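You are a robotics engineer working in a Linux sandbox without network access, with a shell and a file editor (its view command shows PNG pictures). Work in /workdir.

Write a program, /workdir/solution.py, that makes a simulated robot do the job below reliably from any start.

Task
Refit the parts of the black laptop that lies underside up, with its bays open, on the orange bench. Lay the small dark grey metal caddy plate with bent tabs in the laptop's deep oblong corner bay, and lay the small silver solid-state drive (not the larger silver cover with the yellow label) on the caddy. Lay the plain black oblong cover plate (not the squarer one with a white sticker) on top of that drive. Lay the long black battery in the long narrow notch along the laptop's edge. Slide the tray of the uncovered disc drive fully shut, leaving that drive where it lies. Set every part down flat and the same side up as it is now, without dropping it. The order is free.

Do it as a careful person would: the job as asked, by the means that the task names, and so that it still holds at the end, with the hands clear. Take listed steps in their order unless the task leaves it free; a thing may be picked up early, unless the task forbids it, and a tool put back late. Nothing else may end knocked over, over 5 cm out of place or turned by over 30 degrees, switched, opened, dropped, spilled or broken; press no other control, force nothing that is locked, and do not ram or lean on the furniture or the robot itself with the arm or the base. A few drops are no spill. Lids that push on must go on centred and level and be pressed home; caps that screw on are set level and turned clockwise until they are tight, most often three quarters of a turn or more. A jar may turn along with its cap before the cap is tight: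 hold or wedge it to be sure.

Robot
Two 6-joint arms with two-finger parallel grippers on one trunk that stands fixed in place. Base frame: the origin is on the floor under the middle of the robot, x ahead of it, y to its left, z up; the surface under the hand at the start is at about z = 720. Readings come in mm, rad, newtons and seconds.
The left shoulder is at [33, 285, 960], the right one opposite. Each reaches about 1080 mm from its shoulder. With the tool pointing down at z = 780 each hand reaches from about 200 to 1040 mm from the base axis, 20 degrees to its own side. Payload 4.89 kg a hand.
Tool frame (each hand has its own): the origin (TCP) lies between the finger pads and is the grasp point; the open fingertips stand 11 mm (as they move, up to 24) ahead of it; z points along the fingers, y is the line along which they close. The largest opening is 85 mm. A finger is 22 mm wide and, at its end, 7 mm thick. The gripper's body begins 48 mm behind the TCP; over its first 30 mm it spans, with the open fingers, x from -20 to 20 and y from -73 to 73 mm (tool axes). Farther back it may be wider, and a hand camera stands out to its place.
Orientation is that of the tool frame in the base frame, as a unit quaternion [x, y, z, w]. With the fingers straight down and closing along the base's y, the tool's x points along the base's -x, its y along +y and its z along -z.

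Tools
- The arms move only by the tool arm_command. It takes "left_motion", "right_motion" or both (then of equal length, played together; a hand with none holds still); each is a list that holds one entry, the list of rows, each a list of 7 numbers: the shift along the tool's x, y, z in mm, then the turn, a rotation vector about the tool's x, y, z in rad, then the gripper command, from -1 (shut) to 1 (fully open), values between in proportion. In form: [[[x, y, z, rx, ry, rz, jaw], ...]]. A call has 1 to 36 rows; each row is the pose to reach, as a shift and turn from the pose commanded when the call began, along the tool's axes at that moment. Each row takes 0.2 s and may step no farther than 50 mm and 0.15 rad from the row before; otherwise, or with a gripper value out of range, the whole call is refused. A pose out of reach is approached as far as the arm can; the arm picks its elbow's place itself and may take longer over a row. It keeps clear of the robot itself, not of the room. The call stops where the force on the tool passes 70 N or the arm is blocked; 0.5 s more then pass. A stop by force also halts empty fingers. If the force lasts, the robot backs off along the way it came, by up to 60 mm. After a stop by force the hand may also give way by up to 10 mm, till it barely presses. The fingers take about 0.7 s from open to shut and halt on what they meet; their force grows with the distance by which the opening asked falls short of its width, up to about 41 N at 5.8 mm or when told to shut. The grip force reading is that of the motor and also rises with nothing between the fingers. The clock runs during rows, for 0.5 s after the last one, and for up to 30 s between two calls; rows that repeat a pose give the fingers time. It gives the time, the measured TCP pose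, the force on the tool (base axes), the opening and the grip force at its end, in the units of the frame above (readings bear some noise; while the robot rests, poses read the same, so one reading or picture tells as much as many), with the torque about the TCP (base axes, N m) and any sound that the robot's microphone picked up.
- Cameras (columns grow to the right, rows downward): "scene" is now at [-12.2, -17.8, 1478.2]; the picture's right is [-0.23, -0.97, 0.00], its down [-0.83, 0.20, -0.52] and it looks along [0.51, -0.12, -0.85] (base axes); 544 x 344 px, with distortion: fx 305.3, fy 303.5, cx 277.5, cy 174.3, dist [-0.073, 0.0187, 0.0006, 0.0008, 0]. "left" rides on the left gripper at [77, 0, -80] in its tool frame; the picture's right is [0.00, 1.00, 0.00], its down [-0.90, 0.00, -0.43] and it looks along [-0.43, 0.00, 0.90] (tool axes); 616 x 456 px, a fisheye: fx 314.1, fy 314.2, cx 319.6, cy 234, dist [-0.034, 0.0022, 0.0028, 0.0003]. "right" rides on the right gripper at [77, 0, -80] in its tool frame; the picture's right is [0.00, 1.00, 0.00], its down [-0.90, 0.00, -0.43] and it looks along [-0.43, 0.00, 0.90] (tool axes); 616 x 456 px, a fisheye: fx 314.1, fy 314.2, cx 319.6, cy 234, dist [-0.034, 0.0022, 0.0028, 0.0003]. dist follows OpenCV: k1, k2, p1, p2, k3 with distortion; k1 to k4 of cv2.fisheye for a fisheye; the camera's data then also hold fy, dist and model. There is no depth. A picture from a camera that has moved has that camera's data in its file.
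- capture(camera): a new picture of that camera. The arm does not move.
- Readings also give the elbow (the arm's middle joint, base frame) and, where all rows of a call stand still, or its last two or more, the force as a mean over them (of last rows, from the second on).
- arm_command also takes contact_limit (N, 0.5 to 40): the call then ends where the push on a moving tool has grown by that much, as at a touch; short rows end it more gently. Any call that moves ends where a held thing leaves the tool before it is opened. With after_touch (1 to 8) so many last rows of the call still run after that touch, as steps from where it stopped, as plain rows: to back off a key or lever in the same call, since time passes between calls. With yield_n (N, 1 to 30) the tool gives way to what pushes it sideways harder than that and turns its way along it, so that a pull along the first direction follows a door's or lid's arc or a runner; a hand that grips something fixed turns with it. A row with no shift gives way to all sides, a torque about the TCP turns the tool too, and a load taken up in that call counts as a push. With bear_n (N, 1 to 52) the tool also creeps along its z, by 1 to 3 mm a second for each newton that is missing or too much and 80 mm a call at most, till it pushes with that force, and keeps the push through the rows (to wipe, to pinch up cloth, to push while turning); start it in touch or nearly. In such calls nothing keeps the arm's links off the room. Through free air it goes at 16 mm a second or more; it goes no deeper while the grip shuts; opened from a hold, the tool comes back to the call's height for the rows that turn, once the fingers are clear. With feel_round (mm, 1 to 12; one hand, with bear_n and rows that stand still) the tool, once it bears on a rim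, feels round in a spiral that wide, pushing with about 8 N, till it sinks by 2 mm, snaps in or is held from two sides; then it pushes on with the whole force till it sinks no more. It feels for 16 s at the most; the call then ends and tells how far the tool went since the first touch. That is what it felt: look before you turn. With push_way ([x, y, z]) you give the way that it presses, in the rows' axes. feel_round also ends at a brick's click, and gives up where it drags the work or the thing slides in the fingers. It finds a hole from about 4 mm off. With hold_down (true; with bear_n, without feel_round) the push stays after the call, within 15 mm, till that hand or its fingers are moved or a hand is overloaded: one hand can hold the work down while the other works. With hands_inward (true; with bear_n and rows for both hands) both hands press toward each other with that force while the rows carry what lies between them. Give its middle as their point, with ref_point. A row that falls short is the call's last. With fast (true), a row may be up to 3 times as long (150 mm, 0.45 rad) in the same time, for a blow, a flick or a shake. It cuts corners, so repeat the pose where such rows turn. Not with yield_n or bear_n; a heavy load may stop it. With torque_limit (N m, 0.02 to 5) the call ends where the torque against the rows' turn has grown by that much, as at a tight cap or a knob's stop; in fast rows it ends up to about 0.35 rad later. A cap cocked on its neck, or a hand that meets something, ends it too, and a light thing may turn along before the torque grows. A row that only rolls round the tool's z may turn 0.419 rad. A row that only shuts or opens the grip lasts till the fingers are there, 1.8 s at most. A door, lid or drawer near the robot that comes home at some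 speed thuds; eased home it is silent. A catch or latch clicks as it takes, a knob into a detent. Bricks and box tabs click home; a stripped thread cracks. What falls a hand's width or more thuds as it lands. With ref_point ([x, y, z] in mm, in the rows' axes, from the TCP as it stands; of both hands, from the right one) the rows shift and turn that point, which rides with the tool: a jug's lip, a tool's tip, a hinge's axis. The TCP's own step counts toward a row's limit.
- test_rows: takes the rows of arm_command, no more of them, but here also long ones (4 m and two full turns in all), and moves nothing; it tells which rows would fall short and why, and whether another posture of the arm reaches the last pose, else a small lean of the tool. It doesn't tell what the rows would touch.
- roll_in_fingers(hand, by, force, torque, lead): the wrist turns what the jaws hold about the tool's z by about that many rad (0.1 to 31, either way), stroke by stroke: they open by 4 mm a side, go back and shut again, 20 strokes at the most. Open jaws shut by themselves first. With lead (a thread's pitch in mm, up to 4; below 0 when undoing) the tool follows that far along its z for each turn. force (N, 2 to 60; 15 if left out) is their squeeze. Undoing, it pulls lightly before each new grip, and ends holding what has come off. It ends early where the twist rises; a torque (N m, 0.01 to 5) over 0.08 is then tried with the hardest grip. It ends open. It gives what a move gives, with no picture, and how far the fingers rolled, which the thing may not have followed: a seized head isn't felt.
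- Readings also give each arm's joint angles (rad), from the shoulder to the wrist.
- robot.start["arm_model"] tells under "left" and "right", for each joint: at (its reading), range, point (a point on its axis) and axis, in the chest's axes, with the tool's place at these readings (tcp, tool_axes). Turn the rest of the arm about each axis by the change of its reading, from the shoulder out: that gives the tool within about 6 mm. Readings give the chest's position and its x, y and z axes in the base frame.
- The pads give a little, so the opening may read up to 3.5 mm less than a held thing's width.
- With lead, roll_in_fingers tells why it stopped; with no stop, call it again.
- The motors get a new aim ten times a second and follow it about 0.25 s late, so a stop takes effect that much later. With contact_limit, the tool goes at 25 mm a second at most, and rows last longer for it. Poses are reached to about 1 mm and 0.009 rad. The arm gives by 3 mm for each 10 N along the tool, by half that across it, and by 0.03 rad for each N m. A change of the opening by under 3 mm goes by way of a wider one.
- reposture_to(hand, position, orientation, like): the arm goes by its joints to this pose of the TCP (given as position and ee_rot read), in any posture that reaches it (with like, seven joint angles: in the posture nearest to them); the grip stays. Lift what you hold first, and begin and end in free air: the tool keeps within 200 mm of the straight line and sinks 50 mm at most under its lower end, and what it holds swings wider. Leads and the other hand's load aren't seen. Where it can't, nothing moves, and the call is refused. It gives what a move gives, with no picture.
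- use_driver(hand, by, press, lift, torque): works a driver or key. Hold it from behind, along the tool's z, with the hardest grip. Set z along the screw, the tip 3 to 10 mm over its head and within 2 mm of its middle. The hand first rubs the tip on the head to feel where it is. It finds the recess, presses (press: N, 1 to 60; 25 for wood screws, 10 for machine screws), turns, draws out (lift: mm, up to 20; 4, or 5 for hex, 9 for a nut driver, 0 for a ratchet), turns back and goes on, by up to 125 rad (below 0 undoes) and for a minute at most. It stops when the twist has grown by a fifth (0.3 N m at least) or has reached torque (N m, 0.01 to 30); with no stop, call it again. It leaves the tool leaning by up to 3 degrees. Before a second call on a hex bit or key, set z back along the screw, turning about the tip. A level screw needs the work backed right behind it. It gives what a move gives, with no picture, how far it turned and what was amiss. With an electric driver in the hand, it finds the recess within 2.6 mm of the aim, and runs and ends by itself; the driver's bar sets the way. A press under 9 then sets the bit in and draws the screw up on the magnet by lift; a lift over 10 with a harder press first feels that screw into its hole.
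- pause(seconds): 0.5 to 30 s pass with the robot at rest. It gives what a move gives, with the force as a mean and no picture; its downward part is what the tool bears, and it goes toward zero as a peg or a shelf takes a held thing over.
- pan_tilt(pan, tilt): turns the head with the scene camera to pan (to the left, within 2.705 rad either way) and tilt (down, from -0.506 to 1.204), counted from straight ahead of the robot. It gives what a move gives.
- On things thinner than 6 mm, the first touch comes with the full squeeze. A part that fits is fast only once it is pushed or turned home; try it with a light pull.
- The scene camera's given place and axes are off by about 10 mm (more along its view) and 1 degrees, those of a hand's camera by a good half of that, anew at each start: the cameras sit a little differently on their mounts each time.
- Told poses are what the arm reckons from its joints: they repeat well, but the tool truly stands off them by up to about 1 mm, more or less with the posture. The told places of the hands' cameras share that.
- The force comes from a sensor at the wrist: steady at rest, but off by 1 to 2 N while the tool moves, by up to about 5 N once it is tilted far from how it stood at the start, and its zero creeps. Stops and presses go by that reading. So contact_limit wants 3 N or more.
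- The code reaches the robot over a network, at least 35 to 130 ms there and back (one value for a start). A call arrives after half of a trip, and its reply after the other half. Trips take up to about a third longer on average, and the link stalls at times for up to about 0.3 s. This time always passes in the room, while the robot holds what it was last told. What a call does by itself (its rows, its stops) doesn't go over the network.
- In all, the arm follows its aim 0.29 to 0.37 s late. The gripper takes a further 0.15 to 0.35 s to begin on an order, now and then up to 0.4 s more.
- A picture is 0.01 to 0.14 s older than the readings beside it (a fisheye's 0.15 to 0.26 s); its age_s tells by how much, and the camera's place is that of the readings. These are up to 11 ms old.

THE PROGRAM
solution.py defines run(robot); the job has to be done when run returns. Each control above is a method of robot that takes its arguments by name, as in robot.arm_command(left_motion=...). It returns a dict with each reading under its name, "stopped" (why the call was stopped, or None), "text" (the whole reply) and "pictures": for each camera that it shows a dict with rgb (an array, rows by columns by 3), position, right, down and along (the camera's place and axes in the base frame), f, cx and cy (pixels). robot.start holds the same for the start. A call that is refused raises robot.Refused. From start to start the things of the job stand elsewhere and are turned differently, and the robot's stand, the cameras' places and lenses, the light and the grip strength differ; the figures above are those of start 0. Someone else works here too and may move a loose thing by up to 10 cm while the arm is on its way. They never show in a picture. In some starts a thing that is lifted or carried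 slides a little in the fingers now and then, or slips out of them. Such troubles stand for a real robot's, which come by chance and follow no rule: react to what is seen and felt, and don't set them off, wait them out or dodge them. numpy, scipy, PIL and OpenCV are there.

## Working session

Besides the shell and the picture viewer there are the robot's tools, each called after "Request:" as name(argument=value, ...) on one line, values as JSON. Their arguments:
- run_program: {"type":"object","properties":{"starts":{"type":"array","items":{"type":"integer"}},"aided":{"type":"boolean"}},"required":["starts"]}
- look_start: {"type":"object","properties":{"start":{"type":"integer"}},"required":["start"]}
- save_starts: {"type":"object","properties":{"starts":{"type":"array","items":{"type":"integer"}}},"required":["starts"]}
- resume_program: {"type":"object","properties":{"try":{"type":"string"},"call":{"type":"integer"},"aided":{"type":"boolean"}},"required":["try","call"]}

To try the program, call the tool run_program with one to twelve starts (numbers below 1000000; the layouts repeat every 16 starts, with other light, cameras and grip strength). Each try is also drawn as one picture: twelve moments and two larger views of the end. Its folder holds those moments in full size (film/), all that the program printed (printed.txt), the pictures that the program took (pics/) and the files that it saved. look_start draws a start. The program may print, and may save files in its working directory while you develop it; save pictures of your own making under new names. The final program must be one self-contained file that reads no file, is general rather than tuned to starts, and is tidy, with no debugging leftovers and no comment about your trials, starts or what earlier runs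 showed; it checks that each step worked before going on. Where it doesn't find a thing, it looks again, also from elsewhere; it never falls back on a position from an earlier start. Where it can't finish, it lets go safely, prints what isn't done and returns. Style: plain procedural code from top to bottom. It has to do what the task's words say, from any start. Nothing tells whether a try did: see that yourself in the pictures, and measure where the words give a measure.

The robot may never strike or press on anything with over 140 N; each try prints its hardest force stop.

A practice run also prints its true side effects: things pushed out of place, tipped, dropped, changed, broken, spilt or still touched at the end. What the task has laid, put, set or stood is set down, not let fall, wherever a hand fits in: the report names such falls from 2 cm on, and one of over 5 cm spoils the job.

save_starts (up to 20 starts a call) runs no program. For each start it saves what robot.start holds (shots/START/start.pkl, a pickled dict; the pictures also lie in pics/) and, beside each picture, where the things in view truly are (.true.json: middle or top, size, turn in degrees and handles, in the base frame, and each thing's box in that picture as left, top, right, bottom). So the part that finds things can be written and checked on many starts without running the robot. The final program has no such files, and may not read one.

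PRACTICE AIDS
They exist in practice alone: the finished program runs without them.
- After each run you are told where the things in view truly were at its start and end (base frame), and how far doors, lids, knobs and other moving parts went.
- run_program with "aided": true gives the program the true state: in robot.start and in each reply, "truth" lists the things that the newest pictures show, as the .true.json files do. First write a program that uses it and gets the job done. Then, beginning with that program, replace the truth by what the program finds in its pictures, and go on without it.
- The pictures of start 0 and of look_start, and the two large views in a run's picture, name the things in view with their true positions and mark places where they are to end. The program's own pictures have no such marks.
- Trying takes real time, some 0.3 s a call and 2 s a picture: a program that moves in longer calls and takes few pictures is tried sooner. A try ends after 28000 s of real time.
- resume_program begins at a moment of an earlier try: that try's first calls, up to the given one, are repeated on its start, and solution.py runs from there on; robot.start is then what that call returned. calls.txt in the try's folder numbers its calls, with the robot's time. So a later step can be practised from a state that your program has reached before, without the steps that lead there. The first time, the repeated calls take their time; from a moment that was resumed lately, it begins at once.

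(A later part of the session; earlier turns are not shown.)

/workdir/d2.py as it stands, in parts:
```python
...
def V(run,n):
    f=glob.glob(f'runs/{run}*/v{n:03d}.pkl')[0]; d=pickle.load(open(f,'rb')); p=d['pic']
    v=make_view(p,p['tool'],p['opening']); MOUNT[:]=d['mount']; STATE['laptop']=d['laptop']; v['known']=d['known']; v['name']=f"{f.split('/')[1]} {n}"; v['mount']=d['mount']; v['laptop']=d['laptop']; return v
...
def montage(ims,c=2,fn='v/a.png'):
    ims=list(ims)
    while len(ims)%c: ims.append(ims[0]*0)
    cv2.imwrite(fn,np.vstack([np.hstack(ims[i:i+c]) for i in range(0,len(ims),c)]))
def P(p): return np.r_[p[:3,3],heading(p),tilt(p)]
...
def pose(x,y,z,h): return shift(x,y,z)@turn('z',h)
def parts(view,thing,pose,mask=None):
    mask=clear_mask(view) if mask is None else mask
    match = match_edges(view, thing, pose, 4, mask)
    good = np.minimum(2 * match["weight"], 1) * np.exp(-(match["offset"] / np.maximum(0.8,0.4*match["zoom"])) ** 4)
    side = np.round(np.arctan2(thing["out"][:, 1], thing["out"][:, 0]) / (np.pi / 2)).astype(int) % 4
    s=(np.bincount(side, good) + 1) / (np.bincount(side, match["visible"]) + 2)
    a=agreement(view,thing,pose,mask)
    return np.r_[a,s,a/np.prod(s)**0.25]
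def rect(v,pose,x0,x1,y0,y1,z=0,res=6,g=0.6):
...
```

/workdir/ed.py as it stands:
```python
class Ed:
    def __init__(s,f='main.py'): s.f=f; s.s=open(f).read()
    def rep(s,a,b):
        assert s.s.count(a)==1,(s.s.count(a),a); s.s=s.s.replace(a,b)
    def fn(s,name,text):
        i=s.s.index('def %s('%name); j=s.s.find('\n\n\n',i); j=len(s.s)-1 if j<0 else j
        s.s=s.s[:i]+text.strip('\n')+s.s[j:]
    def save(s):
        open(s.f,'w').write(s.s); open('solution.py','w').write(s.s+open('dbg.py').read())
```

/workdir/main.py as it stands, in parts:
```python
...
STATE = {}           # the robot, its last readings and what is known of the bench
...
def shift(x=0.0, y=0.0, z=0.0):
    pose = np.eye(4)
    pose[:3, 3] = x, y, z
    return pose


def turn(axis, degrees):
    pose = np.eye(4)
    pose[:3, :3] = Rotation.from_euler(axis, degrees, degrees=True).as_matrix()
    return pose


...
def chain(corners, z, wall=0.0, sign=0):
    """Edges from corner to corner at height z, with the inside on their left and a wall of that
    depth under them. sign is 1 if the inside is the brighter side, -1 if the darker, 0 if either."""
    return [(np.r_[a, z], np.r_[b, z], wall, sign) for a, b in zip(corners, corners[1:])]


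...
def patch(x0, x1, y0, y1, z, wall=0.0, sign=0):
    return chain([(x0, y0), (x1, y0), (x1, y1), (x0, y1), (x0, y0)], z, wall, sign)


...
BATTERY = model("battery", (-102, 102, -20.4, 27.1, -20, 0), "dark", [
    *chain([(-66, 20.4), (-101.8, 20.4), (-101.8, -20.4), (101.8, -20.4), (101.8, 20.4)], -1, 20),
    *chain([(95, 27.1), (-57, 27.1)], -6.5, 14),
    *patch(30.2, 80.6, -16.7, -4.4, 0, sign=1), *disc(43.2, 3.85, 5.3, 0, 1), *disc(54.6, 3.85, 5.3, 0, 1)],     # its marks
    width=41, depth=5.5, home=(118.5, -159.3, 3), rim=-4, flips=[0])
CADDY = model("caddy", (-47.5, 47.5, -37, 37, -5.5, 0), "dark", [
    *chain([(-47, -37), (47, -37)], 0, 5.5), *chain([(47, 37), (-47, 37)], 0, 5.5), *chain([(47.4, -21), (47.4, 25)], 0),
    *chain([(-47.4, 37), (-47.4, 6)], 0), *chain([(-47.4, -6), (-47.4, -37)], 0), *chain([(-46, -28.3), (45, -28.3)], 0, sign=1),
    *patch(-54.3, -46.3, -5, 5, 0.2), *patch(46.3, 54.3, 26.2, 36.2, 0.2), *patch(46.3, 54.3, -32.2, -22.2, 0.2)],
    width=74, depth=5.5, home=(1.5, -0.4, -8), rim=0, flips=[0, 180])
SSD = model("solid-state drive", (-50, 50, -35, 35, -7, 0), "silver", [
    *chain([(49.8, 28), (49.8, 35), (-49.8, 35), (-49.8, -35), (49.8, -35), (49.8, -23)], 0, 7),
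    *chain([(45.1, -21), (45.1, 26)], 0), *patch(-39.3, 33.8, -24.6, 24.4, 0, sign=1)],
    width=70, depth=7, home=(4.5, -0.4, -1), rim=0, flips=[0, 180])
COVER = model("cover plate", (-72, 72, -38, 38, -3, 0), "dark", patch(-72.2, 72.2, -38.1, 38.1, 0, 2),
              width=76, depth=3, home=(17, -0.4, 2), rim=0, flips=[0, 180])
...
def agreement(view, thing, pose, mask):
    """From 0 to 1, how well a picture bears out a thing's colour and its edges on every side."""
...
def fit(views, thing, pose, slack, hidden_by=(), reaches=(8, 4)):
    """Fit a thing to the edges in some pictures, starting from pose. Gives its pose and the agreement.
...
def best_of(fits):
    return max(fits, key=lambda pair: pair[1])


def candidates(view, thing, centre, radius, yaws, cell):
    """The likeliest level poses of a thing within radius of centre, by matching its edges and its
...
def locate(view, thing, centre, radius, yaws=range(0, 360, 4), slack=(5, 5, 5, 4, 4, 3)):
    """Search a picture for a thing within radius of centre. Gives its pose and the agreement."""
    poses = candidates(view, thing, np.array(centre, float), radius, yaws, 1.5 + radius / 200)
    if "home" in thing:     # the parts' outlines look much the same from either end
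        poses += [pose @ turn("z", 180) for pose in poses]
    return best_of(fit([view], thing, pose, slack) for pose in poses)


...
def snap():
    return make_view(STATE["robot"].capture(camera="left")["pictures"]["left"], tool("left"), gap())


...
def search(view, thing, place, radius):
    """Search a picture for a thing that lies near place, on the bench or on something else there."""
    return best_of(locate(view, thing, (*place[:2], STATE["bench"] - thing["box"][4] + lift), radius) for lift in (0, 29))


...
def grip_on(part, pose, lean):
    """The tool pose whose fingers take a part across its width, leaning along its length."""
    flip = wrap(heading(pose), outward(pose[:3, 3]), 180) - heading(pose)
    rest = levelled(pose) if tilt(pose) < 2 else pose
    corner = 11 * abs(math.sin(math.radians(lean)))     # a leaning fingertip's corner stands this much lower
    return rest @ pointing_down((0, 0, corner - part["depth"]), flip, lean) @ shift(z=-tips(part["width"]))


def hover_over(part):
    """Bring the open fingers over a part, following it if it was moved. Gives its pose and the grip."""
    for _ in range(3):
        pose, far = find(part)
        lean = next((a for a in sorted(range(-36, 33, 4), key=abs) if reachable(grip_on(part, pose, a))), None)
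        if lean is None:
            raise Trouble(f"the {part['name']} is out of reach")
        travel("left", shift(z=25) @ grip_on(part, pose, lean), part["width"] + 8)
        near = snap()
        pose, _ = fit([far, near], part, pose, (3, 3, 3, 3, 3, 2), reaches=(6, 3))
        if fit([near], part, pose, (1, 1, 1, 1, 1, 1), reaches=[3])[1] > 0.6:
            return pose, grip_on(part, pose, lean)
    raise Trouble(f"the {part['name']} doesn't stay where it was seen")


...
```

```bash
cd /workdir; cat > reg.py <<'EOF'
from d2 import *
import re,sys,time
TH={'battery':(BATTERY,'laptop battery'),'caddy':(CADDY,'disk caddy'),'solid-state drive':(SSD,'solid-state drive'),'cover plate':(COVER,'service cover')}
for run in sys.argv[1:]:
    L=open(f'runs/{run}/log.txt').read().split('\n'); snaps=[]
    for l in L:
        m=re.search(r'snap v(\d+)',l)
        if m: snaps.append(int(m[1]))
        m=re.search(r'hover_over ([a-z \-]+) \[(.*?)\] ([\d.]+)',l)
        if m:
            th,tn=TH[m[1]]; far,near=V(run,snaps[-2]),V(run,snaps[-1]); STATE['bench']=far['laptop'][2,3]-32
            k=near['known'].get(tn); old=np.array(m[2].split(),float)
            t=time.time(); p,s=search(far,th,old[:3],130); t=time.time()-t
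            p2,s2=fit([far,near],th,p,(3,3,3,3,3,2),reaches=(6,3)); s3=fit([near],th,p2,(1,)*6,reaches=[3])[1]
            print(run[-2:],m[1][:5],k and k[:3],'old',old,m[3],'far',P(p).round(1),round(s,2),'both',P(p2).round(1),round(s3,2),round(t,1),flush=True)
EOF
(python3 reg.py 009_start25 009_start28 010_start32 010_start33 > r1.txt &  python3 reg.py 010_start34 010_start35 010_start36 010_start31 > r2.txt; wait); cat r1.txt r2.txt | sed 's/  */ /g'
```

```text
25 batte ([329.0, -24.0, 730.0], 132.0, 0) old [331.4 -22.9 740.4 131.7 0.4] 0.81 far [331.7 -23.4 739.2 131.8 0.9] 0.85 both [331.8 -23.2 740.1 131.8 0.3] 0.76 2.0
25 caddy ([316.0, 269.0, 723.0], -15.0, 0) old [316.2 268. 725.8 75.7 0.5] 0.85 far [316.1 267.9 725.3 75.7 0.6] 0.88 both [316.2 268. 725.8 75.7 0.5] 0.91 1.7
25 caddy ([316.0, 269.0, 723.0], -15.0, 0) old [316.4 268. 725.9 75.7 0.1] 0.87 far [316.3 267.7 725.8 75.7 0.6] 0.89 both [316.4 268. 725.9 75.7 0.1] 0.9 1.7
25 solid ([948.0, 83.0, 747.0], -103.0, 6) old [944.1 83.3 750.9 167. 5.4] 0.73 far [943.9 83.4 750.7 167. 5.7] 0.79 both [944.1 83.3 750.9 167. 5.4] 0.74 1.7
25 cover ([369.0, -281.0, 721.0], 132.0, 0) old [ 369. -281.8 723.7 -138.2 0.2] 0.96 far [ 369.2 -281.5 723.6 -138.1 0.4] 0.93 both [ 369. -281.8 723.7 -138.2 0.2] 0.96 1.9
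28 batte ([370.0, 13.0, 730.0], -52.0, 0) old [367.9 11.1 740.5 -51.7 1.4] 0.85 far [367.6 10.2 739.4 -51.8 0.2] 0.88 both [367.9 11. 740.5 -51.7 1.1] 0.82 2.2
28 caddy ([441.0, 214.0, 723.0], 11.0, 0) old [441. 213.6 725.5 100.9 0.3] 0.91 far [440.9 213.6 725.5 100.9 0.2] 0.92 both [441. 213.6 725.5 100.9 0.3] 0.93 1.6
28 solid ([998.0, 133.0, 747.0], -103.0, 6) old [999.2 132.8 749.7 -13.1 5.4] 0.95 far [994.2 134. 749.9 166.9 5.4] 0.83 both [993.9 133.9 750.1 167. 5.4] 0.82 1.7
28 cover ([355.0, -281.0, 721.0], 112.0, 0) old [ 355. -280.9 723.5 22.6 0.3] 0.91 far [ 355.1 -280.8 723.6 -157.4 0.1] 0.95 both [ 355. -280.9 723.5 -157.4 0.3] 0.92 1.4
32 batte ([416.0, -76.0, 730.0], 98.0, 0) old [418.7 -76.8 740.6 98.6 0.2] 0.9 far [418.6 -76.7 741.7 98.6 1. ] 0.9 both [418.7 -76.8 740.7 98.6 0.2] 0.9 1.9
32 caddy ([266.0, 9.0, 720.0], 3.0, 4) old [265.4 7.5 723.1 92.7 4.4] 0.93 far [265.5 7.1 722.3 92.6 4. ] 0.88 both [265.4 7.5 723.1 92.7 4.4] 0.93 1.7
32 solid ([948.0, 83.0, 747.0], -103.0, 6) old [944.1 83.7 750.7 167. 5.8] 0.79 far [944.3 83.6 750.4 167. 5.7] 0.79 both [944.1 83.7 750.7 167. 5.8] 0.78 1.6
32 cover ([344.0, -287.0, 721.0], 160.0, 0) old [ 343.9 -288. 723.8 70.1 0.1] 0.95 far [ 344.1 -287.7 723.9 -109.9 0.4] 0.93 both [ 343.9 -288. 723.8 -109.9 0.1] 0.95 1.5
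33 batte ([380.0, -63.0, 730.0], -90.0, 0) old [377.4 -64.4 740.7 -89.9 1.2] 0.91 far [376.8 -63.8 741.5 -89.9 0.2] 0.95 both [377.4 -64.3 740.6 -89.9 1.2] 0.9 1.7
33 caddy ([274.0, 15.0, 723.0], -127.0, 0) old [274.1 14.6 726. -37. 0.6] 0.91 far [273.9 14.7 725.9 -36.9 1.1] 0.71 both [274.6 14.2 725.8 -37. 0.1] 0.91 1.1
33 solid ([898.0, 33.0, 747.0], -103.0, 6) old [893.4 33.1 751.5 167. 6.4] 0.62 far [893.6 33. 750.8 167. 5.7] 0.79 both [893.4 33.1 751.5 167. 6.4] 0.62 1.2
33 cover ([375.0, -348.0, 721.0], -60.0, 0) old [ 374.5 -349.2 724.5 30.1 1. ] 0.96 far [ 374.8 -348.6 725. -149.9 0.4] 0.84 both [ 374.5 -349.2 724.5 -149.9 1. ] 0.96 1.5
34 batte ([399.0, -225.0, 730.0], -93.0, 0) old [ 395.6 -225. 740.3 -93.2 0.9] 0.9 far [ 395.3 -224.8 740.8 -93.2 0.3] 0.86 both [ 395.6 -225. 740.3 -93.2 1. ] 0.9 2.1
34 caddy ([292.0, 215.0, 723.0], -90.0, 0) old [291.5 215.5 725.4 0.3 0.3] 0.9 far [291.5 215.4 724.6 0.4 0.4] 0.94 both [291.5 215.5 725.4 0.3 0.3] 0.9 1.6
34 solid ([948.0, 83.0, 747.0], -103.0, 6) old [948.4 83.1 750.1 -13.1 5.5] 0.89 far [943.4 84. 749.5 167. 5.5] 0.84 both [943.1 84.1 750.3 166.9 5.7] 0.78 1.9
34 cover ([286.0, -199.0, 721.0], 152.0, 0) old [ 285.4 -198.9 723.4 62.4 0.3] 0.96 far [ 285.3 -198.9 723.6 62.4 0.2] 0.95 both [ 285.4 -198.9 723.4 62.4 0.3] 0.96 1.8
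35 batte ([382.0, -120.0, 730.0], -176.0, 0) old [ 381.7 -117. 739.9 -176.2 0.8] 0.79 far [ 381.4 -117. 740.3 -176.2 0.4] 0.92 both [ 381.7 -117. 739.8 -176.2 0.8] 0.78 2.2
35 caddy ([311.0, 162.0, 723.0], 142.0, 0) old [ 310.4 161.7 725.4 -127.5 0.2] 0.91 far [ 310.4 161.6 725.4 -127.5 0.3] 0.94 both [ 310.4 161.7 725.4 -127.5 0.2] 0.91 1.7
35 solid ([948.0, 33.0, 747.0], -103.0, 6) old [943.2 34.1 750.4 167.1 6. ] 0.8 far [948.8 32.8 749.3 -12.9 5.7] 0.83 both [948.4 33.1 750.1 -13. 5.7] 0.94 1.5
35 cover ([309.0, -298.0, 721.0], 102.0, 0) old [ 308.6 -297.6 723.5 -167.4 0.3] 0.94 far [ 308.6 -297.8 723.7 -167.4 0.3] 0.94 both [ 308.6 -297.6 723.5 -167.4 0.3] 0.94 1.8
36 batte ([366.0, -146.0, 730.0], -49.0, 0) old [ 364.1 -147.7 740.6 -48.3 0.1] 0.91 far [ 364. -147.5 741. -48.3 0.3] 0.93 both [ 364.1 -147.7 740.6 -48.3 0.1] 0.91 1.8
36 caddy ([276.0, 124.0, 723.0], 5.0, 0) old [276.3 123.8 725.6 94.8 0.4] 0.94 far [276.1 123.8 725.6 94.8 0.5] 0.91 both [276.3 123.8 725.6 94.8 0.4] 0.94 1.5
36 solid ([898.0, 83.0, 747.0], -103.0, 6) old [900.4 82.8 749.8 -13. 6. ] 0.72 far [894.3 84.1 750.2 167.1 5.6] 0.77 both [894.1 84. 750.5 167.1 5.9] 0.73 1.5
36 cover ([345.0, -319.0, 721.0], 86.0, 0) old [ 345.2 -318.9 723.8 -3.6 0.1] 0.96 far [ 345.1 -318.8 724.2 176.3 0.4] 0.96 both [ 345.2 -318.9 723.8 176.3 0.1] 0.96 1.8
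31 batte ([454.0, -20.0, 730.0], -85.0, 0) old [452.3 -19.1 740.8 -84.5 0.1] 0.87 far [452.3 -18.7 742.1 -84.6 1.3] 0.91 both [452.3 -19.1 740.8 -84.5 0. ] 0.87 2.0
31 caddy ([268.0, 274.0, 720.0], -177.0, 4) old [268.1 275.3 723.7 -87.2 3.8] 0.89 far [268.2 275.4 723.9 -87.2 3.8] 0.83 both [268.1 275.3 723.7 -87.2 3.8] 0.89 1.4
31 caddy ([268.0, 274.0, 720.0], -177.0, 4) old [268.2 277.1 724.2 -86.9 4.7] 0.72 far [268.5 274.9 723.4 -87.1 3.1] 0.83 both [268.3 275.1 723.5 -87.1 3.6] 0.89 1.4
31 caddy ([268.0, 274.0, 720.0], -177.0, 4) old [268.2 275.1 723.4 -87.1 3.6] 0.86 far [268.4 275.1 723.7 -87.1 3.5] 0.81 both [268.2 275.1 723.4 -87.1 3.6] 0.86 1.5
31 caddy ([268.0, 274.0, 720.0], -177.0, 4) old [268.1 275.1 723.4 -87.2 3.9] 0.85 far [268.5 275. 723.8 -87.1 3.6] 0.83 both [268.2 275.1 723.5 -87.2 3.9] 0.85 1.7
31 caddy ([268.0, 274.0, 720.0], -177.0, 4) old [268.1 275.1 723.4 -87.2 3.3] 0.87 far [268.5 275.1 723.9 -87.2 3.5] 0.84 both [268.1 275.1 723.4 -87.2 3.3] 0.87 1.1
```

```bash
cd /workdir; cat > e31.py <<'EOF'
from ed import *
e=Ed()
e.rep('poses += [pose @ turn("z", 180) for pose in poses]','poses += [pose @ shift(x) @ turn("z", 180) for pose in poses for x in (-5, 0, 5)]')
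e.save()
EOF
python3 e31.py; sed -i 's/^            th,tn=TH\[m\[1\]\];/            if m[1][:5]!="solid": continue\n&/' reg.py
(python3 reg.py 009_start25 009_start28 010_start32 010_start33 > r1.txt &  python3 reg.py 010_start34 010_start35 010_start36 > r2.txt; wait); cat r1.txt r2.txt | sed 's/  */ /g'
```

```text
25 solid ([948.0, 83.0, 747.0], -103.0, 6) old [944.1 83.3 750.9 167. 5.4] 0.73 far [949.1 82.3 750.4 -13. 5.5] 0.91 both [949.4 82.2 750.6 -13. 5.3] 0.87 2.3
28 solid ([998.0, 133.0, 747.0], -103.0, 6) old [999.2 132.8 749.7 -13.1 5.4] 0.95 far [999.5 132.9 749.6 -13.1 5.6] 0.96 both [999.2 132.8 749.8 -13.1 5.4] 0.95 2.3
32 solid ([948.0, 83.0, 747.0], -103.0, 6) old [944.1 83.7 750.7 167. 5.8] 0.79 far [944.2 83.6 750.4 167. 5.8] 0.79 both [944.1 83.7 750.7 167. 5.8] 0.78 2.3
33 solid ([898.0, 33.0, 747.0], -103.0, 6) old [893.4 33.1 751.5 167. 6.4] 0.62 far [893.6 33. 750.8 167. 5.7] 0.79 both [893.4 33.1 751.5 167. 6.4] 0.62 2.3
34 solid ([948.0, 83.0, 747.0], -103.0, 6) old [948.4 83.1 750.1 -13.1 5.5] 0.89 far [948.8 82.9 749.1 -13.1 5.2] 0.87 both [948.4 83.1 750.1 -13.1 5.5] 0.89 1.8
35 solid ([948.0, 33.0, 747.0], -103.0, 6) old [943.2 34.1 750.4 167.1 6. ] 0.8 far [948.8 32.8 749.3 -12.9 5.7] 0.83 both [948.4 33.1 750.1 -13. 5.7] 0.94 1.6
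36 solid ([898.0, 83.0, 747.0], -103.0, 6) old [900.4 82.8 749.8 -13. 6. ] 0.72 far [899.5 83. 749.7 -13. 5.7] 0.87 both [899.2 83. 750.2 -13. 5.8] 0.77 1.7
```

```bash
cd /workdir; cat > e32.py <<'EOF'
from ed import *
e=Ed()
e.fn('locate','''
def locate(view, thing, centre, radius, yaws=range(0, 360, 4), slack=(5, 5, 5, 4, 4, 3)):
    """Search a picture for a thing within radius of centre. Gives its pose and the agreement."""
    poses = candidates(view, thing, np.array(centre, float), radius, yaws, 1.5 + radius / 200)
    fits = [fit([view], thing, pose, slack) for pose in poses]
    if "home" in thing:     # the parts' outlines look much the same from either end
        fits += [fit([view], thing, pose @ turn("z", 180), slack) for pose in poses]
        best, _ = best_of(fits)
        fits += [fit([view], thing, best @ shift(x) @ turn("z", 180), slack) for x in (-5, 0, 5)]
    return best_of(fits)
''')
e.save()
EOF
python3 e32.py
(python3 reg.py 009_start25 009_start28 010_start32 010_start33 > r1.txt &  python3 reg.py 010_start34 010_start35 010_start36 > r2.txt; wait); cat r1.txt r2.txt | sed 's/  */ /g'
```

```text
25 solid ([948.0, 83.0, 747.0], -103.0, 6) old [944.1 83.3 750.9 167. 5.4] 0.73 far [949.1 82.3 750.3 -13. 5.7] 0.91 both [949.4 82.2 750.6 -13. 5.3] 0.87 1.9
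28 solid ([998.0, 133.0, 747.0], -103.0, 6) old [999.2 132.8 749.7 -13.1 5.4] 0.95 far [999.5 132.9 749.6 -13.1 5.7] 0.96 both [999.2 132.8 749.8 -13.1 5.4] 0.95 1.9
32 solid ([948.0, 83.0, 747.0], -103.0, 6) old [944.1 83.7 750.7 167. 5.8] 0.79 far [949.4 82.5 750. -13. 5.8] 0.81 both [949.3 82.7 750.4 -13.1 5.7] 0.91 1.9
33 solid ([898.0, 33.0, 747.0], -103.0, 6) old [893.4 33.1 751.5 167. 6.4] 0.62 far [893.6 33. 750.8 167. 5.7] 0.79 both [893.4 33.1 751.5 167. 6.4] 0.62 1.5
34 solid ([948.0, 83.0, 747.0], -103.0, 6) old [948.4 83.1 750.1 -13.1 5.5] 0.89 far [948.8 82.9 749. -13.1 5.4] 0.86 both [948.4 83.1 750.1 -13.1 5.5] 0.89 2.1
35 solid ([948.0, 33.0, 747.0], -103.0, 6) old [943.2 34.1 750.4 167.1 6. ] 0.8 far [948.8 32.8 749.3 -12.9 5.7] 0.83 both [948.4 33.1 750.1 -13. 5.7] 0.94 2.0
36 solid ([898.0, 83.0, 747.0], -103.0, 6) old [900.4 82.8 749.8 -13. 6. ] 0.72 far [899.5 83. 749.7 -13. 5.8] 0.87 both [899.2 83. 750.2 -13. 5.8] 0.77 2.0
```

```bash
cd /workdir; grep -B6 "hover_over solid" runs/010_start33/log.txt | grep snap; grep -B6 "hover_over solid" runs/010_start32/log.txt | grep snap;  cat > t28.py <<'EOF'
from d2 import *
import re
ims=[]
for run,c in (('010_start33',(898.5,33)),('010_start32',(949,82.6))):
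    L=open(f'runs/{run}/log.txt').read(); sn=re.findall(r'snap v(\d+)',L[:L.index('hover_over solid')])[-2:]
    for n in map(int,sn):
        v=V(run,n); STATE['bench']=720.2
        p0=pose(*c,750.2,-13)@turn('y',5.7)
        for sg in (1,-1):
            q=pose(*c,750.2,-13)@turn('y',5.7*sg)
            p,s=fit([v],SSD,q,(3,3,3,3,3,2)); print(n,sg,P(p),round(s,2),parts(v,SSD,p))
            if sg==1 or s>s0: s0,pb=s,p
        ims.append(rect(v,pb,-62,62,-48,48,res=5,g=1))
montage(ims,2)
EOF
python3 t28.py
```

```text
164 336.0 snap v031 [874.9  37.5 851.6] -13
171 342.2 snap v032 [892.2  32.3 786. ] -13
165 332.5 snap v031 [926.5  90.6 847.8] -14
174 338.9 snap v032 [941.5  83.1 786.9] -14
31 1 [898.88  31.93 750.24 -13.06   5.31] 0.78 [0.78 0.87 0.96 0.47 0.96 1.  ]
31 -1 [898.94  31.91 750.15 -13.07   5.18] 0.78 [0.78 0.88 0.96 0.47 0.95 1.  ]
32 1 [898.84  32.2  751.24 -13.09   5.2 ] 0.76 [0.76 0.52 0.94 0.88 0.78 1.  ]
32 -1 [898.86  32.19 751.26 -13.1    5.12] 0.78 [0.78 0.57 0.94 0.87 0.77 1.  ]
31 1 [949.41  82.56 749.93 -13.05   5.56] 0.81 [0.81 0.91 0.9  0.54 0.97 1.  ]
31 -1 [949.49  82.54 749.8  -13.05   5.42] 0.81 [0.81 0.91 0.9  0.53 0.97 1.  ]
32 1 [949.33  82.73 750.47 -13.11   5.32] 0.9 [0.9  0.78 0.97 0.95 0.93 1.  ]
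32 -1 [949.35  82.72 750.46 -13.11   5.3 ] 0.91 [0.91 0.8  0.97 0.95 0.93 1.  ]
```

View /workdir/v/a.png

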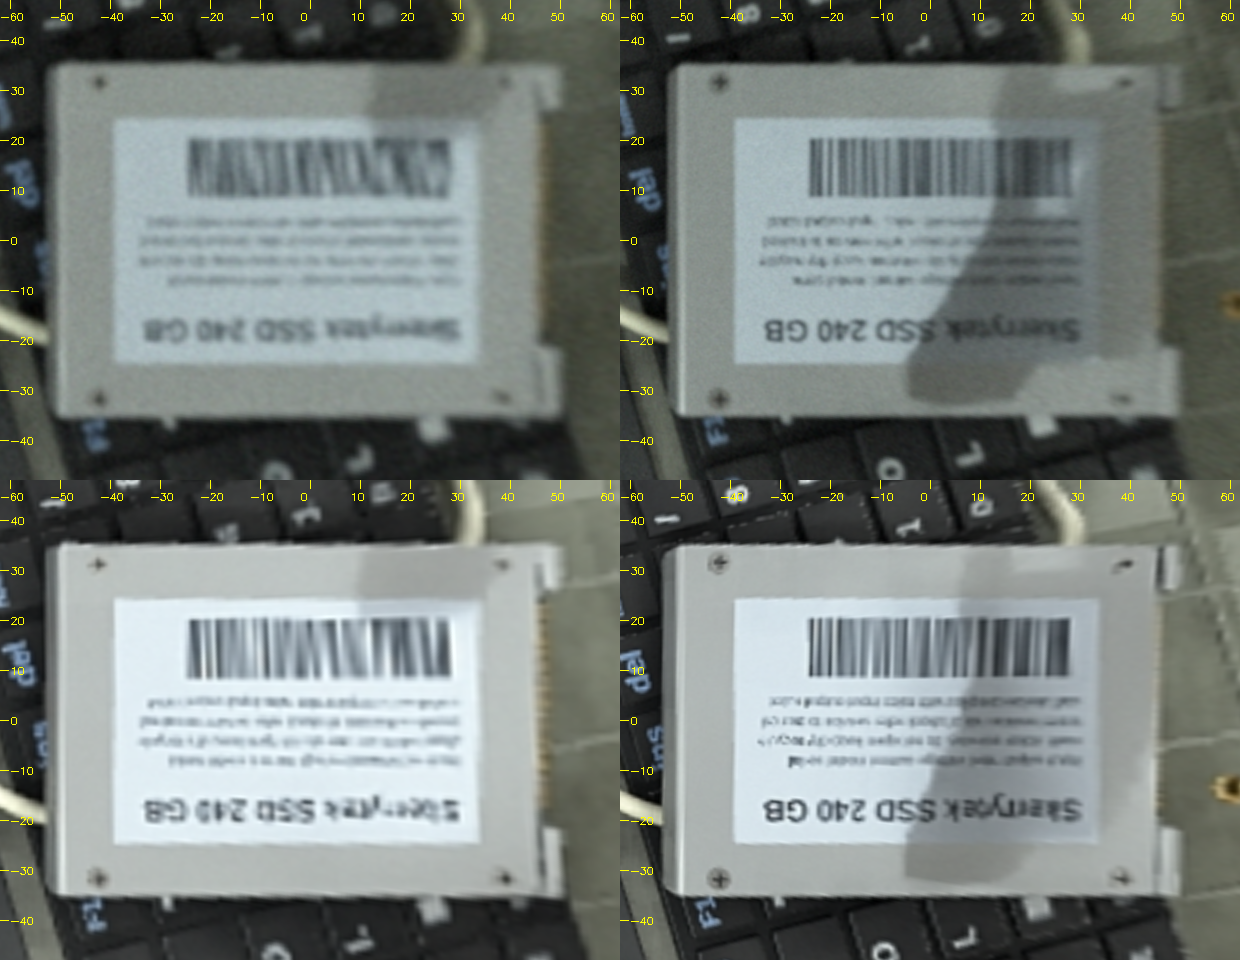

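```bash
cd /workdir; for r in 009_start25 009_start28 010_start32 010_start33 010_start34 010_start35 010_start36; do echo == $r; for n in "disk caddy" "solid-state" "service cover" "laptop battery"; do grep "T $n" runs/$r/log.txt | tail -1 | cut -c1-85; done;  grep "T solid" runs/$r/log.txt | tail -3 | head -2 | cut -c1-85; done
```

```text
== 009_start25
210 397.8       T disk caddy [640.0, -73.0, 742.0] 5.0 0 None inhand [ 1.2  0.5 25.6]
257 471.6       T solid-state drive [640.0, -75.0, 748.0] -175.0 0 None inhand [-2.3 
300 549.4       T service cover [638.0, -58.0, 753.0] -175.0 0 None inhand [ 0.   0.3
138 269.4       T laptop battery [785.0, 57.0, 745.0] 96.0 0 None inhand [ 1.  -3.2 2
254 467.2       T solid-state drive [640.0, -75.0, 762.0] -175.0 0 None inhand [-3.6 
255 468.5       T solid-state drive [640.0, -75.0, 755.0] -175.0 0 None inhand [-3.7 
== 009_start28
163 321.0       T disk caddy [691.0, -23.0, 742.0] 5.0 0 None inhand [ 1.5  0.7 25.2]
242 437.5       T solid-state drive [689.0, -19.0, 748.0] -175.0 0 None inhand [ 4.4 
285 515.8       T service cover [688.0, -9.0, 753.0] 5.0 0 None inhand [ 0.2 -0.2 13.
119 237.1       T laptop battery [835.0, 106.0, 745.0] 95.0 0 None inhand [-0.7  2.5 
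239 433.2       T solid-state drive [689.0, -20.0, 762.0] -175.0 0 None inhand [ 1.1 
240 434.6       T solid-state drive [689.0, -19.0, 756.0] -175.0 0 None inhand [ 1.5 
== 010_start32
158 310.8       T disk caddy [639.0, -74.0, 742.0] 5.0 0 None inhand [ 0.6  0.5 26.3]
189 363.6       T solid-state drive [640.0, -74.0, 748.0] -174.0 0 None inhand [-2.2 
254 473.5       T service cover [639.0, -58.0, 753.0] -175.0 0 None inhand [ 1.4 -0.8
100 205.9       T laptop battery [785.0, 56.0, 745.0] 95.0 0 None inhand [ 0.9 -3.5 2
186 359.4       T solid-state drive [640.0, -75.0, 762.0] -175.0 1 None inhand [-4.3 
187 360.8       T solid-state drive [640.0, -75.0, 756.0] -175.0 1 None inhand [-4.3 
== 010_start33
144 292.5       T disk caddy [589.0, -124.0, 742.0] -175.0 0 None inhand [ 0.1 -0.5 2
186 366.4       T solid-state drive [590.0, -125.0, 748.0] -175.0 0 None inhand [-2.8
228 446.4       T service cover [588.0, -108.0, 753.0] 5.0 0 None inhand [ 1.4 -0.1 1
99 207.0       T laptop battery [734.0, 5.0, 745.0] 95.0 0 None inhand [ 0.1  2.9 28.
183 362.7       T solid-state drive [590.0, -125.0, 762.0] -175.0 0 None inhand [-3.9
184 364.1       T solid-state drive [590.0, -125.0, 757.0] -175.0 0 None inhand [-3.6
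== 010_start34
190 369.9       T disk caddy [640.0, -73.0, 742.0] -175.0 0 None inhand [-0.8  0.4 25
234 446.4       T solid-state drive [636.0, -70.0, 748.0] -175.0 0 None inhand [ 1.7 
275 527.1       T service cover [638.0, -58.0, 753.0] -175.0 0 None inhand [-0.5 -0.3
101 221.1       T laptop battery [785.0, 56.0, 745.0] 95.0 0 None inhand [ 0.1  2.7 2
231 442.2       T solid-state drive [639.0, -70.0, 762.0] -175.0 0 None inhand [ 0.1 
232 443.6       T solid-state drive [638.0, -70.0, 756.0] -175.0 0 None inhand [-0.4 
== 010_start35
142 283.4       T disk caddy [640.0, -124.0, 742.0] -175.0 0 None inhand [-0.2  0.1 2
187 356.9       T solid-state drive [639.0, -126.0, 748.0] -174.0 0 None inhand [-2.7
228 434.1       T service cover [638.0, -108.0, 753.0] 5.0 0 None inhand [-0.3 -0.  1
100 207.0       T laptop battery [784.0, 6.0, 745.0] 95.0 0 None inhand [-0.1 -3.1 28
183 351.0       T solid-state drive [639.0, -125.0, 762.0] -175.0 0 None inhand [-4.1
185 354.4       T solid-state drive [640.0, -125.0, 757.0] -175.0 0 None inhand [-4.2
== 010_start36
145 301.2       T disk caddy [590.0, -73.0, 742.0] 5.0 0 None inhand [ 0.5  0.3 25.6]
235 466.5       T solid-state drive [589.0, -70.0, 748.0] -174.0 0 None inhand [-10.7
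237 469.3       T service cover [588.0, -59.0, 753.0] 5.0 0 None inhand [ 0.4 -0.3 14
100 213.8       T laptop battery [735.0, 56.0, 745.0] 95.0 0 None inhand [-0.9  2.6 2
184 375.4       T solid-state drive [589.0, -70.0, 757.0] -175.0 0 None inhand [ 1.9 
186 377.9       T solid-state drive [590.0, -70.0, 748.0] -174.0 0 None inhand [ 2.1 
```

```bash
cd /workdir; cat > e33.py <<'EOF'
from ed import *
e=Ed()
e.rep('''    *chain([(45.1, -21), (45.1, 26)], 0), *patch(-39.3, 33.8, -24.6, 24.4, 0, sign=1)],''',
'''    *chain([(45.1, -21), (45.1, 26)], 0), *patch(-39.3, 33.8, -24.6, 24.4, 0, sign=1),      # label
    *chain([(-24, 8.7), (28.5, 8.7)], 0, sign=-1)],                                         # bar code''')
e.save()
EOF
python3 e33.py; cat > t29.py <<'EOF'
from d2 import *
import re
for run in ('009_start25 009_start28 010_start32 010_start33 010_start34 010_start35 010_start36').split():
    L=open(f'runs/{run}/log.txt').read(); sn=re.findall(r'snap v(\d+)',L[:L.index('hover_over solid')])[-2:]
    out=[]
    for n in map(int,sn):
        v=V(run,n); c=v['known']['solid-state drive'][0]
        q=pose(c[0]+1,c[1],750.2,-13)@turn('y',5.5)
        p,s=fit([v],SSD,q,(3,3,3,3,3,2)); p2,s2=fit([v],SSD,p@shift(-5.3)@turn('z',180),(3,3,3,3,3,2)); out+=[s,s2]
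    print(run,np.round(out,2))
EOF
python3 t29.py
```

```text
009_start25 [0.91 0.75 0.88 0.67]
009_start28 [0.96 0.78 0.95 0.77]
010_start32 [0.81 0.75 0.91 0.74]
010_start33 [0.74 0.74 0.77 0.6 ]
010_start34 [0.77 0.8  0.68 0.72]
010_start35 [0.76 0.74 0.94 0.75]
010_start36 [0.87 0.73 0.77 0.7 ]
```

```bash
cd /workdir; cat > e34.py <<'EOF'
from ed import *
e=Ed()
e.rep('''    *chain([(45.1, -21), (45.1, 26)], 0), *patch(-39.3, 33.8, -24.6, 24.4, 0, sign=1),      # label
    *chain([(-24, 8.7), (28.5, 8.7)], 0, sign=-1)],                                         # bar code''','''    *chain([(45.1, -21), (45.1, 26)], 0), *patch(-39.3, 33.8, -24.6, 24.4, 0, sign=1)],''')
e.fn('locate','''
def fit_either_end(views, part, pose, slack):
    """Fit a part both ways round, since its outline looks much the same from either end."""
    starts = [pose] + [pose @ shift(x) @ turn("z", 180) for x in (-5, 0, 5)]
    return best_of(fit(views, part, start, slack, reaches=(7, 3)) for start in starts)


def locate(view, thing, centre, radius, yaws=range(0, 360, 4), slack=(5, 5, 5, 4, 4, 3)):
    """Search a picture for a thing within radius of centre. Gives its pose and the agreement."""
    poses = candidates(view, thing, np.array(centre, float), radius, yaws, 1.5 + radius / 200)
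    if "home" not in thing:
        return best_of(fit([view], thing, pose, slack) for pose in poses)
    pose, _ = best_of(fit([view], thing, pose @ turn("z", flip), slack) for pose in poses for flip in (0, 180))
    return fit_either_end([view], thing, pose, slack)
''')
e.rep('pose, _ = fit([far, near], part, pose, (3, 3, 3, 3, 3, 2), reaches=(6, 3))','pose, _ = fit_either_end([far, near], part, pose, (3, 3, 3, 3, 3, 2))')
e.save()
EOF
python3 e34.py; sed -i '/m\[1\]\[:5\]!="solid"/d; s/p2,s2=fit(\[far,near\],th,p,(3,3,3,3,3,2),reaches=(6,3))/p2,s2=fit_either_end([far,near],th,p,(3,3,3,3,3,2))/; s/,.old.,old,m\[3\]//' reg.py
(python3 reg.py 009_start25 009_start28 010_start32 010_start33 > r1.txt &  python3 reg.py 010_start34 010_start35 010_start36 > r2.txt; wait); cat r1.txt r2.txt | sed 's/  */ /g'
```

```text
25 batte ([329.0, -24.0, 730.0], 132.0, 0) far [331.8 -23.4 739.1 131.8 1. ] 0.85 both [331.8 -23.2 740.1 131.8 0.3] 0.76 1.6
25 caddy ([316.0, 269.0, 723.0], -15.0, 0) far [316.1 267.9 725.3 75.7 0.6] 0.87 both [316.2 268. 725.8 75.7 0.4] 0.91 1.3
25 caddy ([316.0, 269.0, 723.0], -15.0, 0) far [316.3 267.7 725.8 75.7 0.7] 0.89 both [316.4 268. 725.9 75.7 0.1] 0.9 1.3
25 solid ([948.0, 83.0, 747.0], -103.0, 6) far [949.1 82.3 750.3 -13. 5.7] 0.91 both [944.1 83.3 750.9 167. 5.4] 0.74 1.3
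25 cover ([369.0, -281.0, 721.0], 132.0, 0) far [ 369.2 -281.5 723.6 41.9 0.4] 0.93 both [ 369. -281.8 723.7 -138.2 0.2] 0.96 1.3
28 batte ([370.0, 13.0, 730.0], -52.0, 0) far [367.6 10.2 739.4 -51.8 0.2] 0.88 both [367.9 11. 740.5 -51.7 1.3] 0.82 1.5
28 caddy ([441.0, 214.0, 723.0], 11.0, 0) far [440.9 213.6 725.4 100.9 0.2] 0.92 both [441. 213.6 725.5 100.9 0.3] 0.93 1.2
28 solid ([998.0, 133.0, 747.0], -103.0, 6) far [999.5 132.9 749.5 -13.1 5.7] 0.96 both [999.2 132.8 749.8 -13.1 5.4] 0.95 1.2
28 cover ([355.0, -281.0, 721.0], 112.0, 0) far [ 355.1 -280.8 723.6 22.6 0.1] 0.95 both [ 355. -280.9 723.5 -157.4 0.3] 0.92 1.4
32 batte ([416.0, -76.0, 730.0], 98.0, 0) far [418.6 -76.8 740.9 98.6 0.3] 0.89 both [418.7 -76.8 740.6 98.6 0.2] 0.9 1.6
32 caddy ([266.0, 9.0, 720.0], 3.0, 4) far [265.5 7.1 722.2 92.7 4.3] 0.88 both [265.4 7.5 723.1 92.7 4.5] 0.93 1.2
32 solid ([948.0, 83.0, 747.0], -103.0, 6) far [949.4 82.5 750. -13. 5.8] 0.81 both [944.1 83.7 750.7 167. 5.8] 0.78 1.3
32 cover ([344.0, -287.0, 721.0], 160.0, 0) far [ 344.1 -287.7 723.9 70.1 0.4] 0.93 both [ 343.9 -288. 723.8 -109.9 0.1] 0.95 1.3
33 batte ([380.0, -63.0, 730.0], -90.0, 0) far [376.8 -63.8 741.5 -89.9 0.3] 0.95 both [377.4 -63.4 739.3 90. 1.5] 0.49 1.5
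33 caddy ([274.0, 15.0, 723.0], -127.0, 0) far [273.9 14.7 725.9 -36.9 1.2] 0.71 both [274.6 14.2 725.8 -37. 0.1] 0.91 1.2
33 solid ([898.0, 33.0, 747.0], -103.0, 6) far [893.6 33. 750.8 167.1 6. ] 0.79 both [898.7 32.1 751.2 -13.1 5.9] 0.76 1.3
33 cover ([375.0, -348.0, 721.0], -60.0, 0) far [ 374.8 -348.6 725. 30.1 0.3] 0.84 both [ 374.5 -349.2 724.5 -149.9 1. ] 0.96 1.3
34 batte ([399.0, -225.0, 730.0], -93.0, 0) far [ 395.3 -224.8 740.8 -93.2 0.3] 0.86 both [ 395.6 -225. 740.3 -93.2 1. ] 0.9 1.5
34 caddy ([292.0, 215.0, 723.0], -90.0, 0) far [291.5 215.4 724.6 0.4 0.5] 0.94 both [291.5 215.5 725.4 0.3 0.3] 0.9 1.2
34 solid ([948.0, 83.0, 747.0], -103.0, 6) far [948.8 82.9 749. -13.1 5.4] 0.86 both [948.4 83.1 750.1 -13.1 5.5] 0.89 1.3
34 cover ([286.0, -199.0, 721.0], 152.0, 0) far [ 285.3 -198.9 723.6 -117.6 0.2] 0.95 both [ 285.4 -198.9 723.4 62.4 0.3] 0.96 1.3
35 batte ([382.0, -120.0, 730.0], -176.0, 0) far [ 381.4 -117. 740.3 -176.2 0.5] 0.92 both [ 381.7 -117. 739.8 -176.2 0.8] 0.78 1.5
35 caddy ([311.0, 162.0, 723.0], 142.0, 0) far [ 310.4 161.6 725.4 -127.5 0.3] 0.94 both [ 310.4 161.7 725.4 -127.5 0.2] 0.91 1.2
35 solid ([948.0, 33.0, 747.0], -103.0, 6) far [948.8 32.8 749.3 -12.9 5.8] 0.82 both [948.4 33.1 750.1 -13. 5.7] 0.94 1.2
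35 cover ([309.0, -298.0, 721.0], 102.0, 0) far [ 308.7 -297.8 723.7 12.6 0.3] 0.94 both [ 308.6 -297.6 723.5 12.6 0.3] 0.94 1.4
36 batte ([366.0, -146.0, 730.0], -49.0, 0) far [ 364. -147.5 741. -48.3 0.4] 0.93 both [ 364.1 -147.7 740.6 -48.3 0.1] 0.91 1.6
36 caddy ([276.0, 124.0, 723.0], 5.0, 0) far [276.1 123.8 725.6 94.7 0.5] 0.91 both [276.3 123.8 725.6 94.8 0.4] 0.94 1.3
36 solid ([898.0, 83.0, 747.0], -103.0, 6) far [899.4 83. 749.7 -12.9 5.9] 0.87 both [894.1 84. 750.5 167.1 5.9] 0.73 1.3
36 cover ([345.0, -319.0, 721.0], 86.0, 0) far [ 345.1 -318.8 724.2 -3.7 0.4] 0.96 both [ 345.2 -318.9 723.8 176.3 0.1] 0.96 1.3
```

```bash
cd /workdir; cat > e35.py <<'EOF'
from ed import *
e=Ed()
e.fn('fit_either_end','''
def fit_either_end(view, part, pose, slack):
    """Fit a part both ways round, since its outline looks much the same from either end."""
    starts = [pose] + [pose @ shift(x) @ turn("z", 180) for x in (-5, 0, 5)]
    return best_of(fit([view], part, start, slack) for start in starts)
''')
e.rep('return fit_either_end([view], thing, pose, slack)','return fit_either_end(view, thing, pose, slack)')
e.rep('''        near = snap()
        pose, _ = fit_either_end([far, near], part, pose, (3, 3, 3, 3, 3, 2))
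        if fit([near], part, pose, (1, 1, 1, 1, 1, 1), reaches=[3])[1] > 0.6:
            return pose, grip_on(part, pose, lean)
''','''        near, slack = snap(), (3, 3, 3, 3, 3, 2)
        pose, sure = fit_either_end(near, part, pose, slack)
        if sure > 0.65:
            pose, _ = fit([far, near], part, pose, slack, reaches=[3])
            return pose, grip_on(part, pose, lean)
''')
e.save()
s=open('reg.py').read()
i=s.index('p2,s2=fit_either_end'); j=s.index('\n',i)
s=s[:i]+"p1,s3=fit_either_end(near,th,p,(3,3,3,3,3,2)); p2,_=fit([far,near],th,p1,(3,3,3,3,3,2),reaches=[3])"+s[j:]
s=s.replace("'far',P(p).round(1),round(s,2)","'far',round(s,2),'near',P(p1).round(1)")
open('reg.py','w').write(s)
EOF
python3 e35.py
(python3 reg.py 009_start25 009_start28 010_start32 010_start33 > r1.txt &  python3 reg.py 010_start34 010_start35 010_start36 > r2.txt; wait); cat r1.txt r2.txt | sed 's/  */ /g'
```

```text
25 batte ([329.0, -24.0, 730.0], 132.0, 0) far 0.85 near [331.9 -23.1 740. 131.8 1.3] both [331.8 -23.2 740.1 131.8 0.4] 0.74 1.8
25 caddy ([316.0, 269.0, 723.0], -15.0, 0) far 0.87 near [316.4 268.1 725.8 75.6 0.1] both [316.2 268. 725.8 75.7 0.4] 0.91 1.2
25 caddy ([316.0, 269.0, 723.0], -15.0, 0) far 0.89 near [316.4 268. 725.9 75.6 0.2] both [316.4 268. 725.9 75.7 0.1] 0.9 1.4
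25 solid ([948.0, 83.0, 747.0], -103.0, 6) far 0.91 near [949.4 82.1 750.7 -13. 5.2] both [949.4 82.2 750.6 -13. 5.3] 0.87 1.3
25 cover ([369.0, -281.0, 721.0], 132.0, 0) far 0.93 near [ 369. -281.9 723.8 -138.2 0.3] both [ 369. -281.8 723.7 -138.2 0.3] 0.96 1.3
28 batte ([370.0, 13.0, 730.0], -52.0, 0) far 0.88 near [367.8 10.9 740.5 -51.5 0.2] both [367.7 10.8 740.6 -51.6 0.3] 0.83 1.5
28 caddy ([441.0, 214.0, 723.0], 11.0, 0) far 0.92 near [441.2 213.5 725.4 100.9 0.2] both [441. 213.6 725.5 100.9 0.3] 0.93 1.2
28 solid ([998.0, 133.0, 747.0], -103.0, 6) far 0.96 near [999. 132.7 749.8 -13.1 5.4] both [999.2 132.8 749.8 -13.1 5.4] 0.95 1.3
28 cover ([355.0, -281.0, 721.0], 112.0, 0) far 0.95 near [ 355. -281.1 723.5 -157.4 0.1] both [ 355. -280.9 723.5 -157.4 0.3] 0.92 1.3
32 batte ([416.0, -76.0, 730.0], 98.0, 0) far 0.89 near [418.7 -76.9 740.6 98.6 0.2] both [418.7 -76.8 740.6 98.6 0.2] 0.9 1.5
32 caddy ([266.0, 9.0, 720.0], 3.0, 4) far 0.88 near [265.4 7.6 723.2 92.6 4.5] both [265.4 7.5 723.1 92.7 4.5] 0.93 1.2
32 solid ([948.0, 83.0, 747.0], -103.0, 6) far 0.81 near [949.3 82.7 750.5 -13.1 5.4] both [949.3 82.7 750.4 -13.1 5.7] 0.91 1.3
32 cover ([344.0, -287.0, 721.0], 160.0, 0) far 0.93 near [ 343.8 -288. 723.8 -109.9 0.2] both [ 343.9 -288. 723.8 -109.9 0.1] 0.96 1.3
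33 batte ([380.0, -63.0, 730.0], -90.0, 0) far 0.95 near [377.6 -64.6 740.9 -89.9 0.2] both [377.4 -64.4 740.7 -89.9 1.2] 0.91 1.6
33 caddy ([274.0, 15.0, 723.0], -127.0, 0) far 0.71 near [274.7 14.2 725.8 -37. 0.1] both [274.6 14.2 725.8 -37. 0.1] 0.91 1.4
33 solid ([898.0, 33.0, 747.0], -103.0, 6) far 0.79 near [898.8 32.1 751.3 -13.1 5.4] both [898.7 32.1 751.2 -13.1 5.8] 0.77 1.4
33 cover ([375.0, -348.0, 721.0], -60.0, 0) far 0.84 near [ 374.6 -349.5 724.4 30.1 0.1] both [ 374.5 -349.2 724.5 30.1 0.9] 0.96 1.4
34 batte ([399.0, -225.0, 730.0], -93.0, 0) far 0.86 near [ 395.7 -225. 740.2 -93.3 0.6] both [ 395.6 -225. 740.3 -93.2 1. ] 0.9 1.6
34 caddy ([292.0, 215.0, 723.0], -90.0, 0) far 0.94 near [291.5 215.4 725.4 0.3 0.3] both [291.5 215.5 725.4 0.3 0.3] 0.9 1.2
34 solid ([948.0, 83.0, 747.0], -103.0, 6) far 0.86 near [948.5 83.1 750.2 -13.2 5.2] both [948.4 83.1 750.1 -13.1 5.5] 0.9 1.3
34 cover ([286.0, -199.0, 721.0], 152.0, 0) far 0.95 near [ 285.5 -199. 723.4 62.4 0.1] both [ 285.4 -198.9 723.4 62.4 0.3] 0.96 1.3
35 batte ([382.0, -120.0, 730.0], -176.0, 0) far 0.92 near [ 381.8 -117.1 740.4 -176.2 0.2] both [ 381.7 -117. 739.8 -176.2 0.8] 0.86 1.6
35 caddy ([311.0, 162.0, 723.0], 142.0, 0) far 0.94 near [ 310.3 161.7 725.4 -127.6 0.2] both [ 310.4 161.7 725.4 -127.5 0.2] 0.91 1.3
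35 solid ([948.0, 33.0, 747.0], -103.0, 6) far 0.82 near [948.4 33.2 750.2 -13. 5.4] both [948.4 33.1 750.1 -13. 5.7] 0.94 1.3
35 cover ([309.0, -298.0, 721.0], 102.0, 0) far 0.94 near [ 308.6 -297.4 723.5 -167.4 0.2] both [ 308.6 -297.6 723.5 -167.4 0.3] 0.94 1.4
36 batte ([366.0, -146.0, 730.0], -49.0, 0) far 0.93 near [ 364.2 -147.8 740.7 -48.3 0.1] both [ 364.1 -147.7 740.6 -48.3 0.1] 0.91 1.5
36 caddy ([276.0, 124.0, 723.0], 5.0, 0) far 0.91 near [276.5 123.7 725.5 94.7 0.1] both [276.3 123.8 725.6 94.8 0.4] 0.94 1.2
36 solid ([898.0, 83.0, 747.0], -103.0, 6) far 0.87 near [894.2 84. 750.6 167. 5.5] both [894.1 84. 750.5 167.1 5.9] 0.74 1.2
36 cover ([345.0, -319.0, 721.0], 86.0, 0) far 0.96 near [ 345.2 -318.9 723.8 -3.6 0.1] both [ 345.2 -318.9 723.8 -3.6 0.1] 0.96 1.3
```

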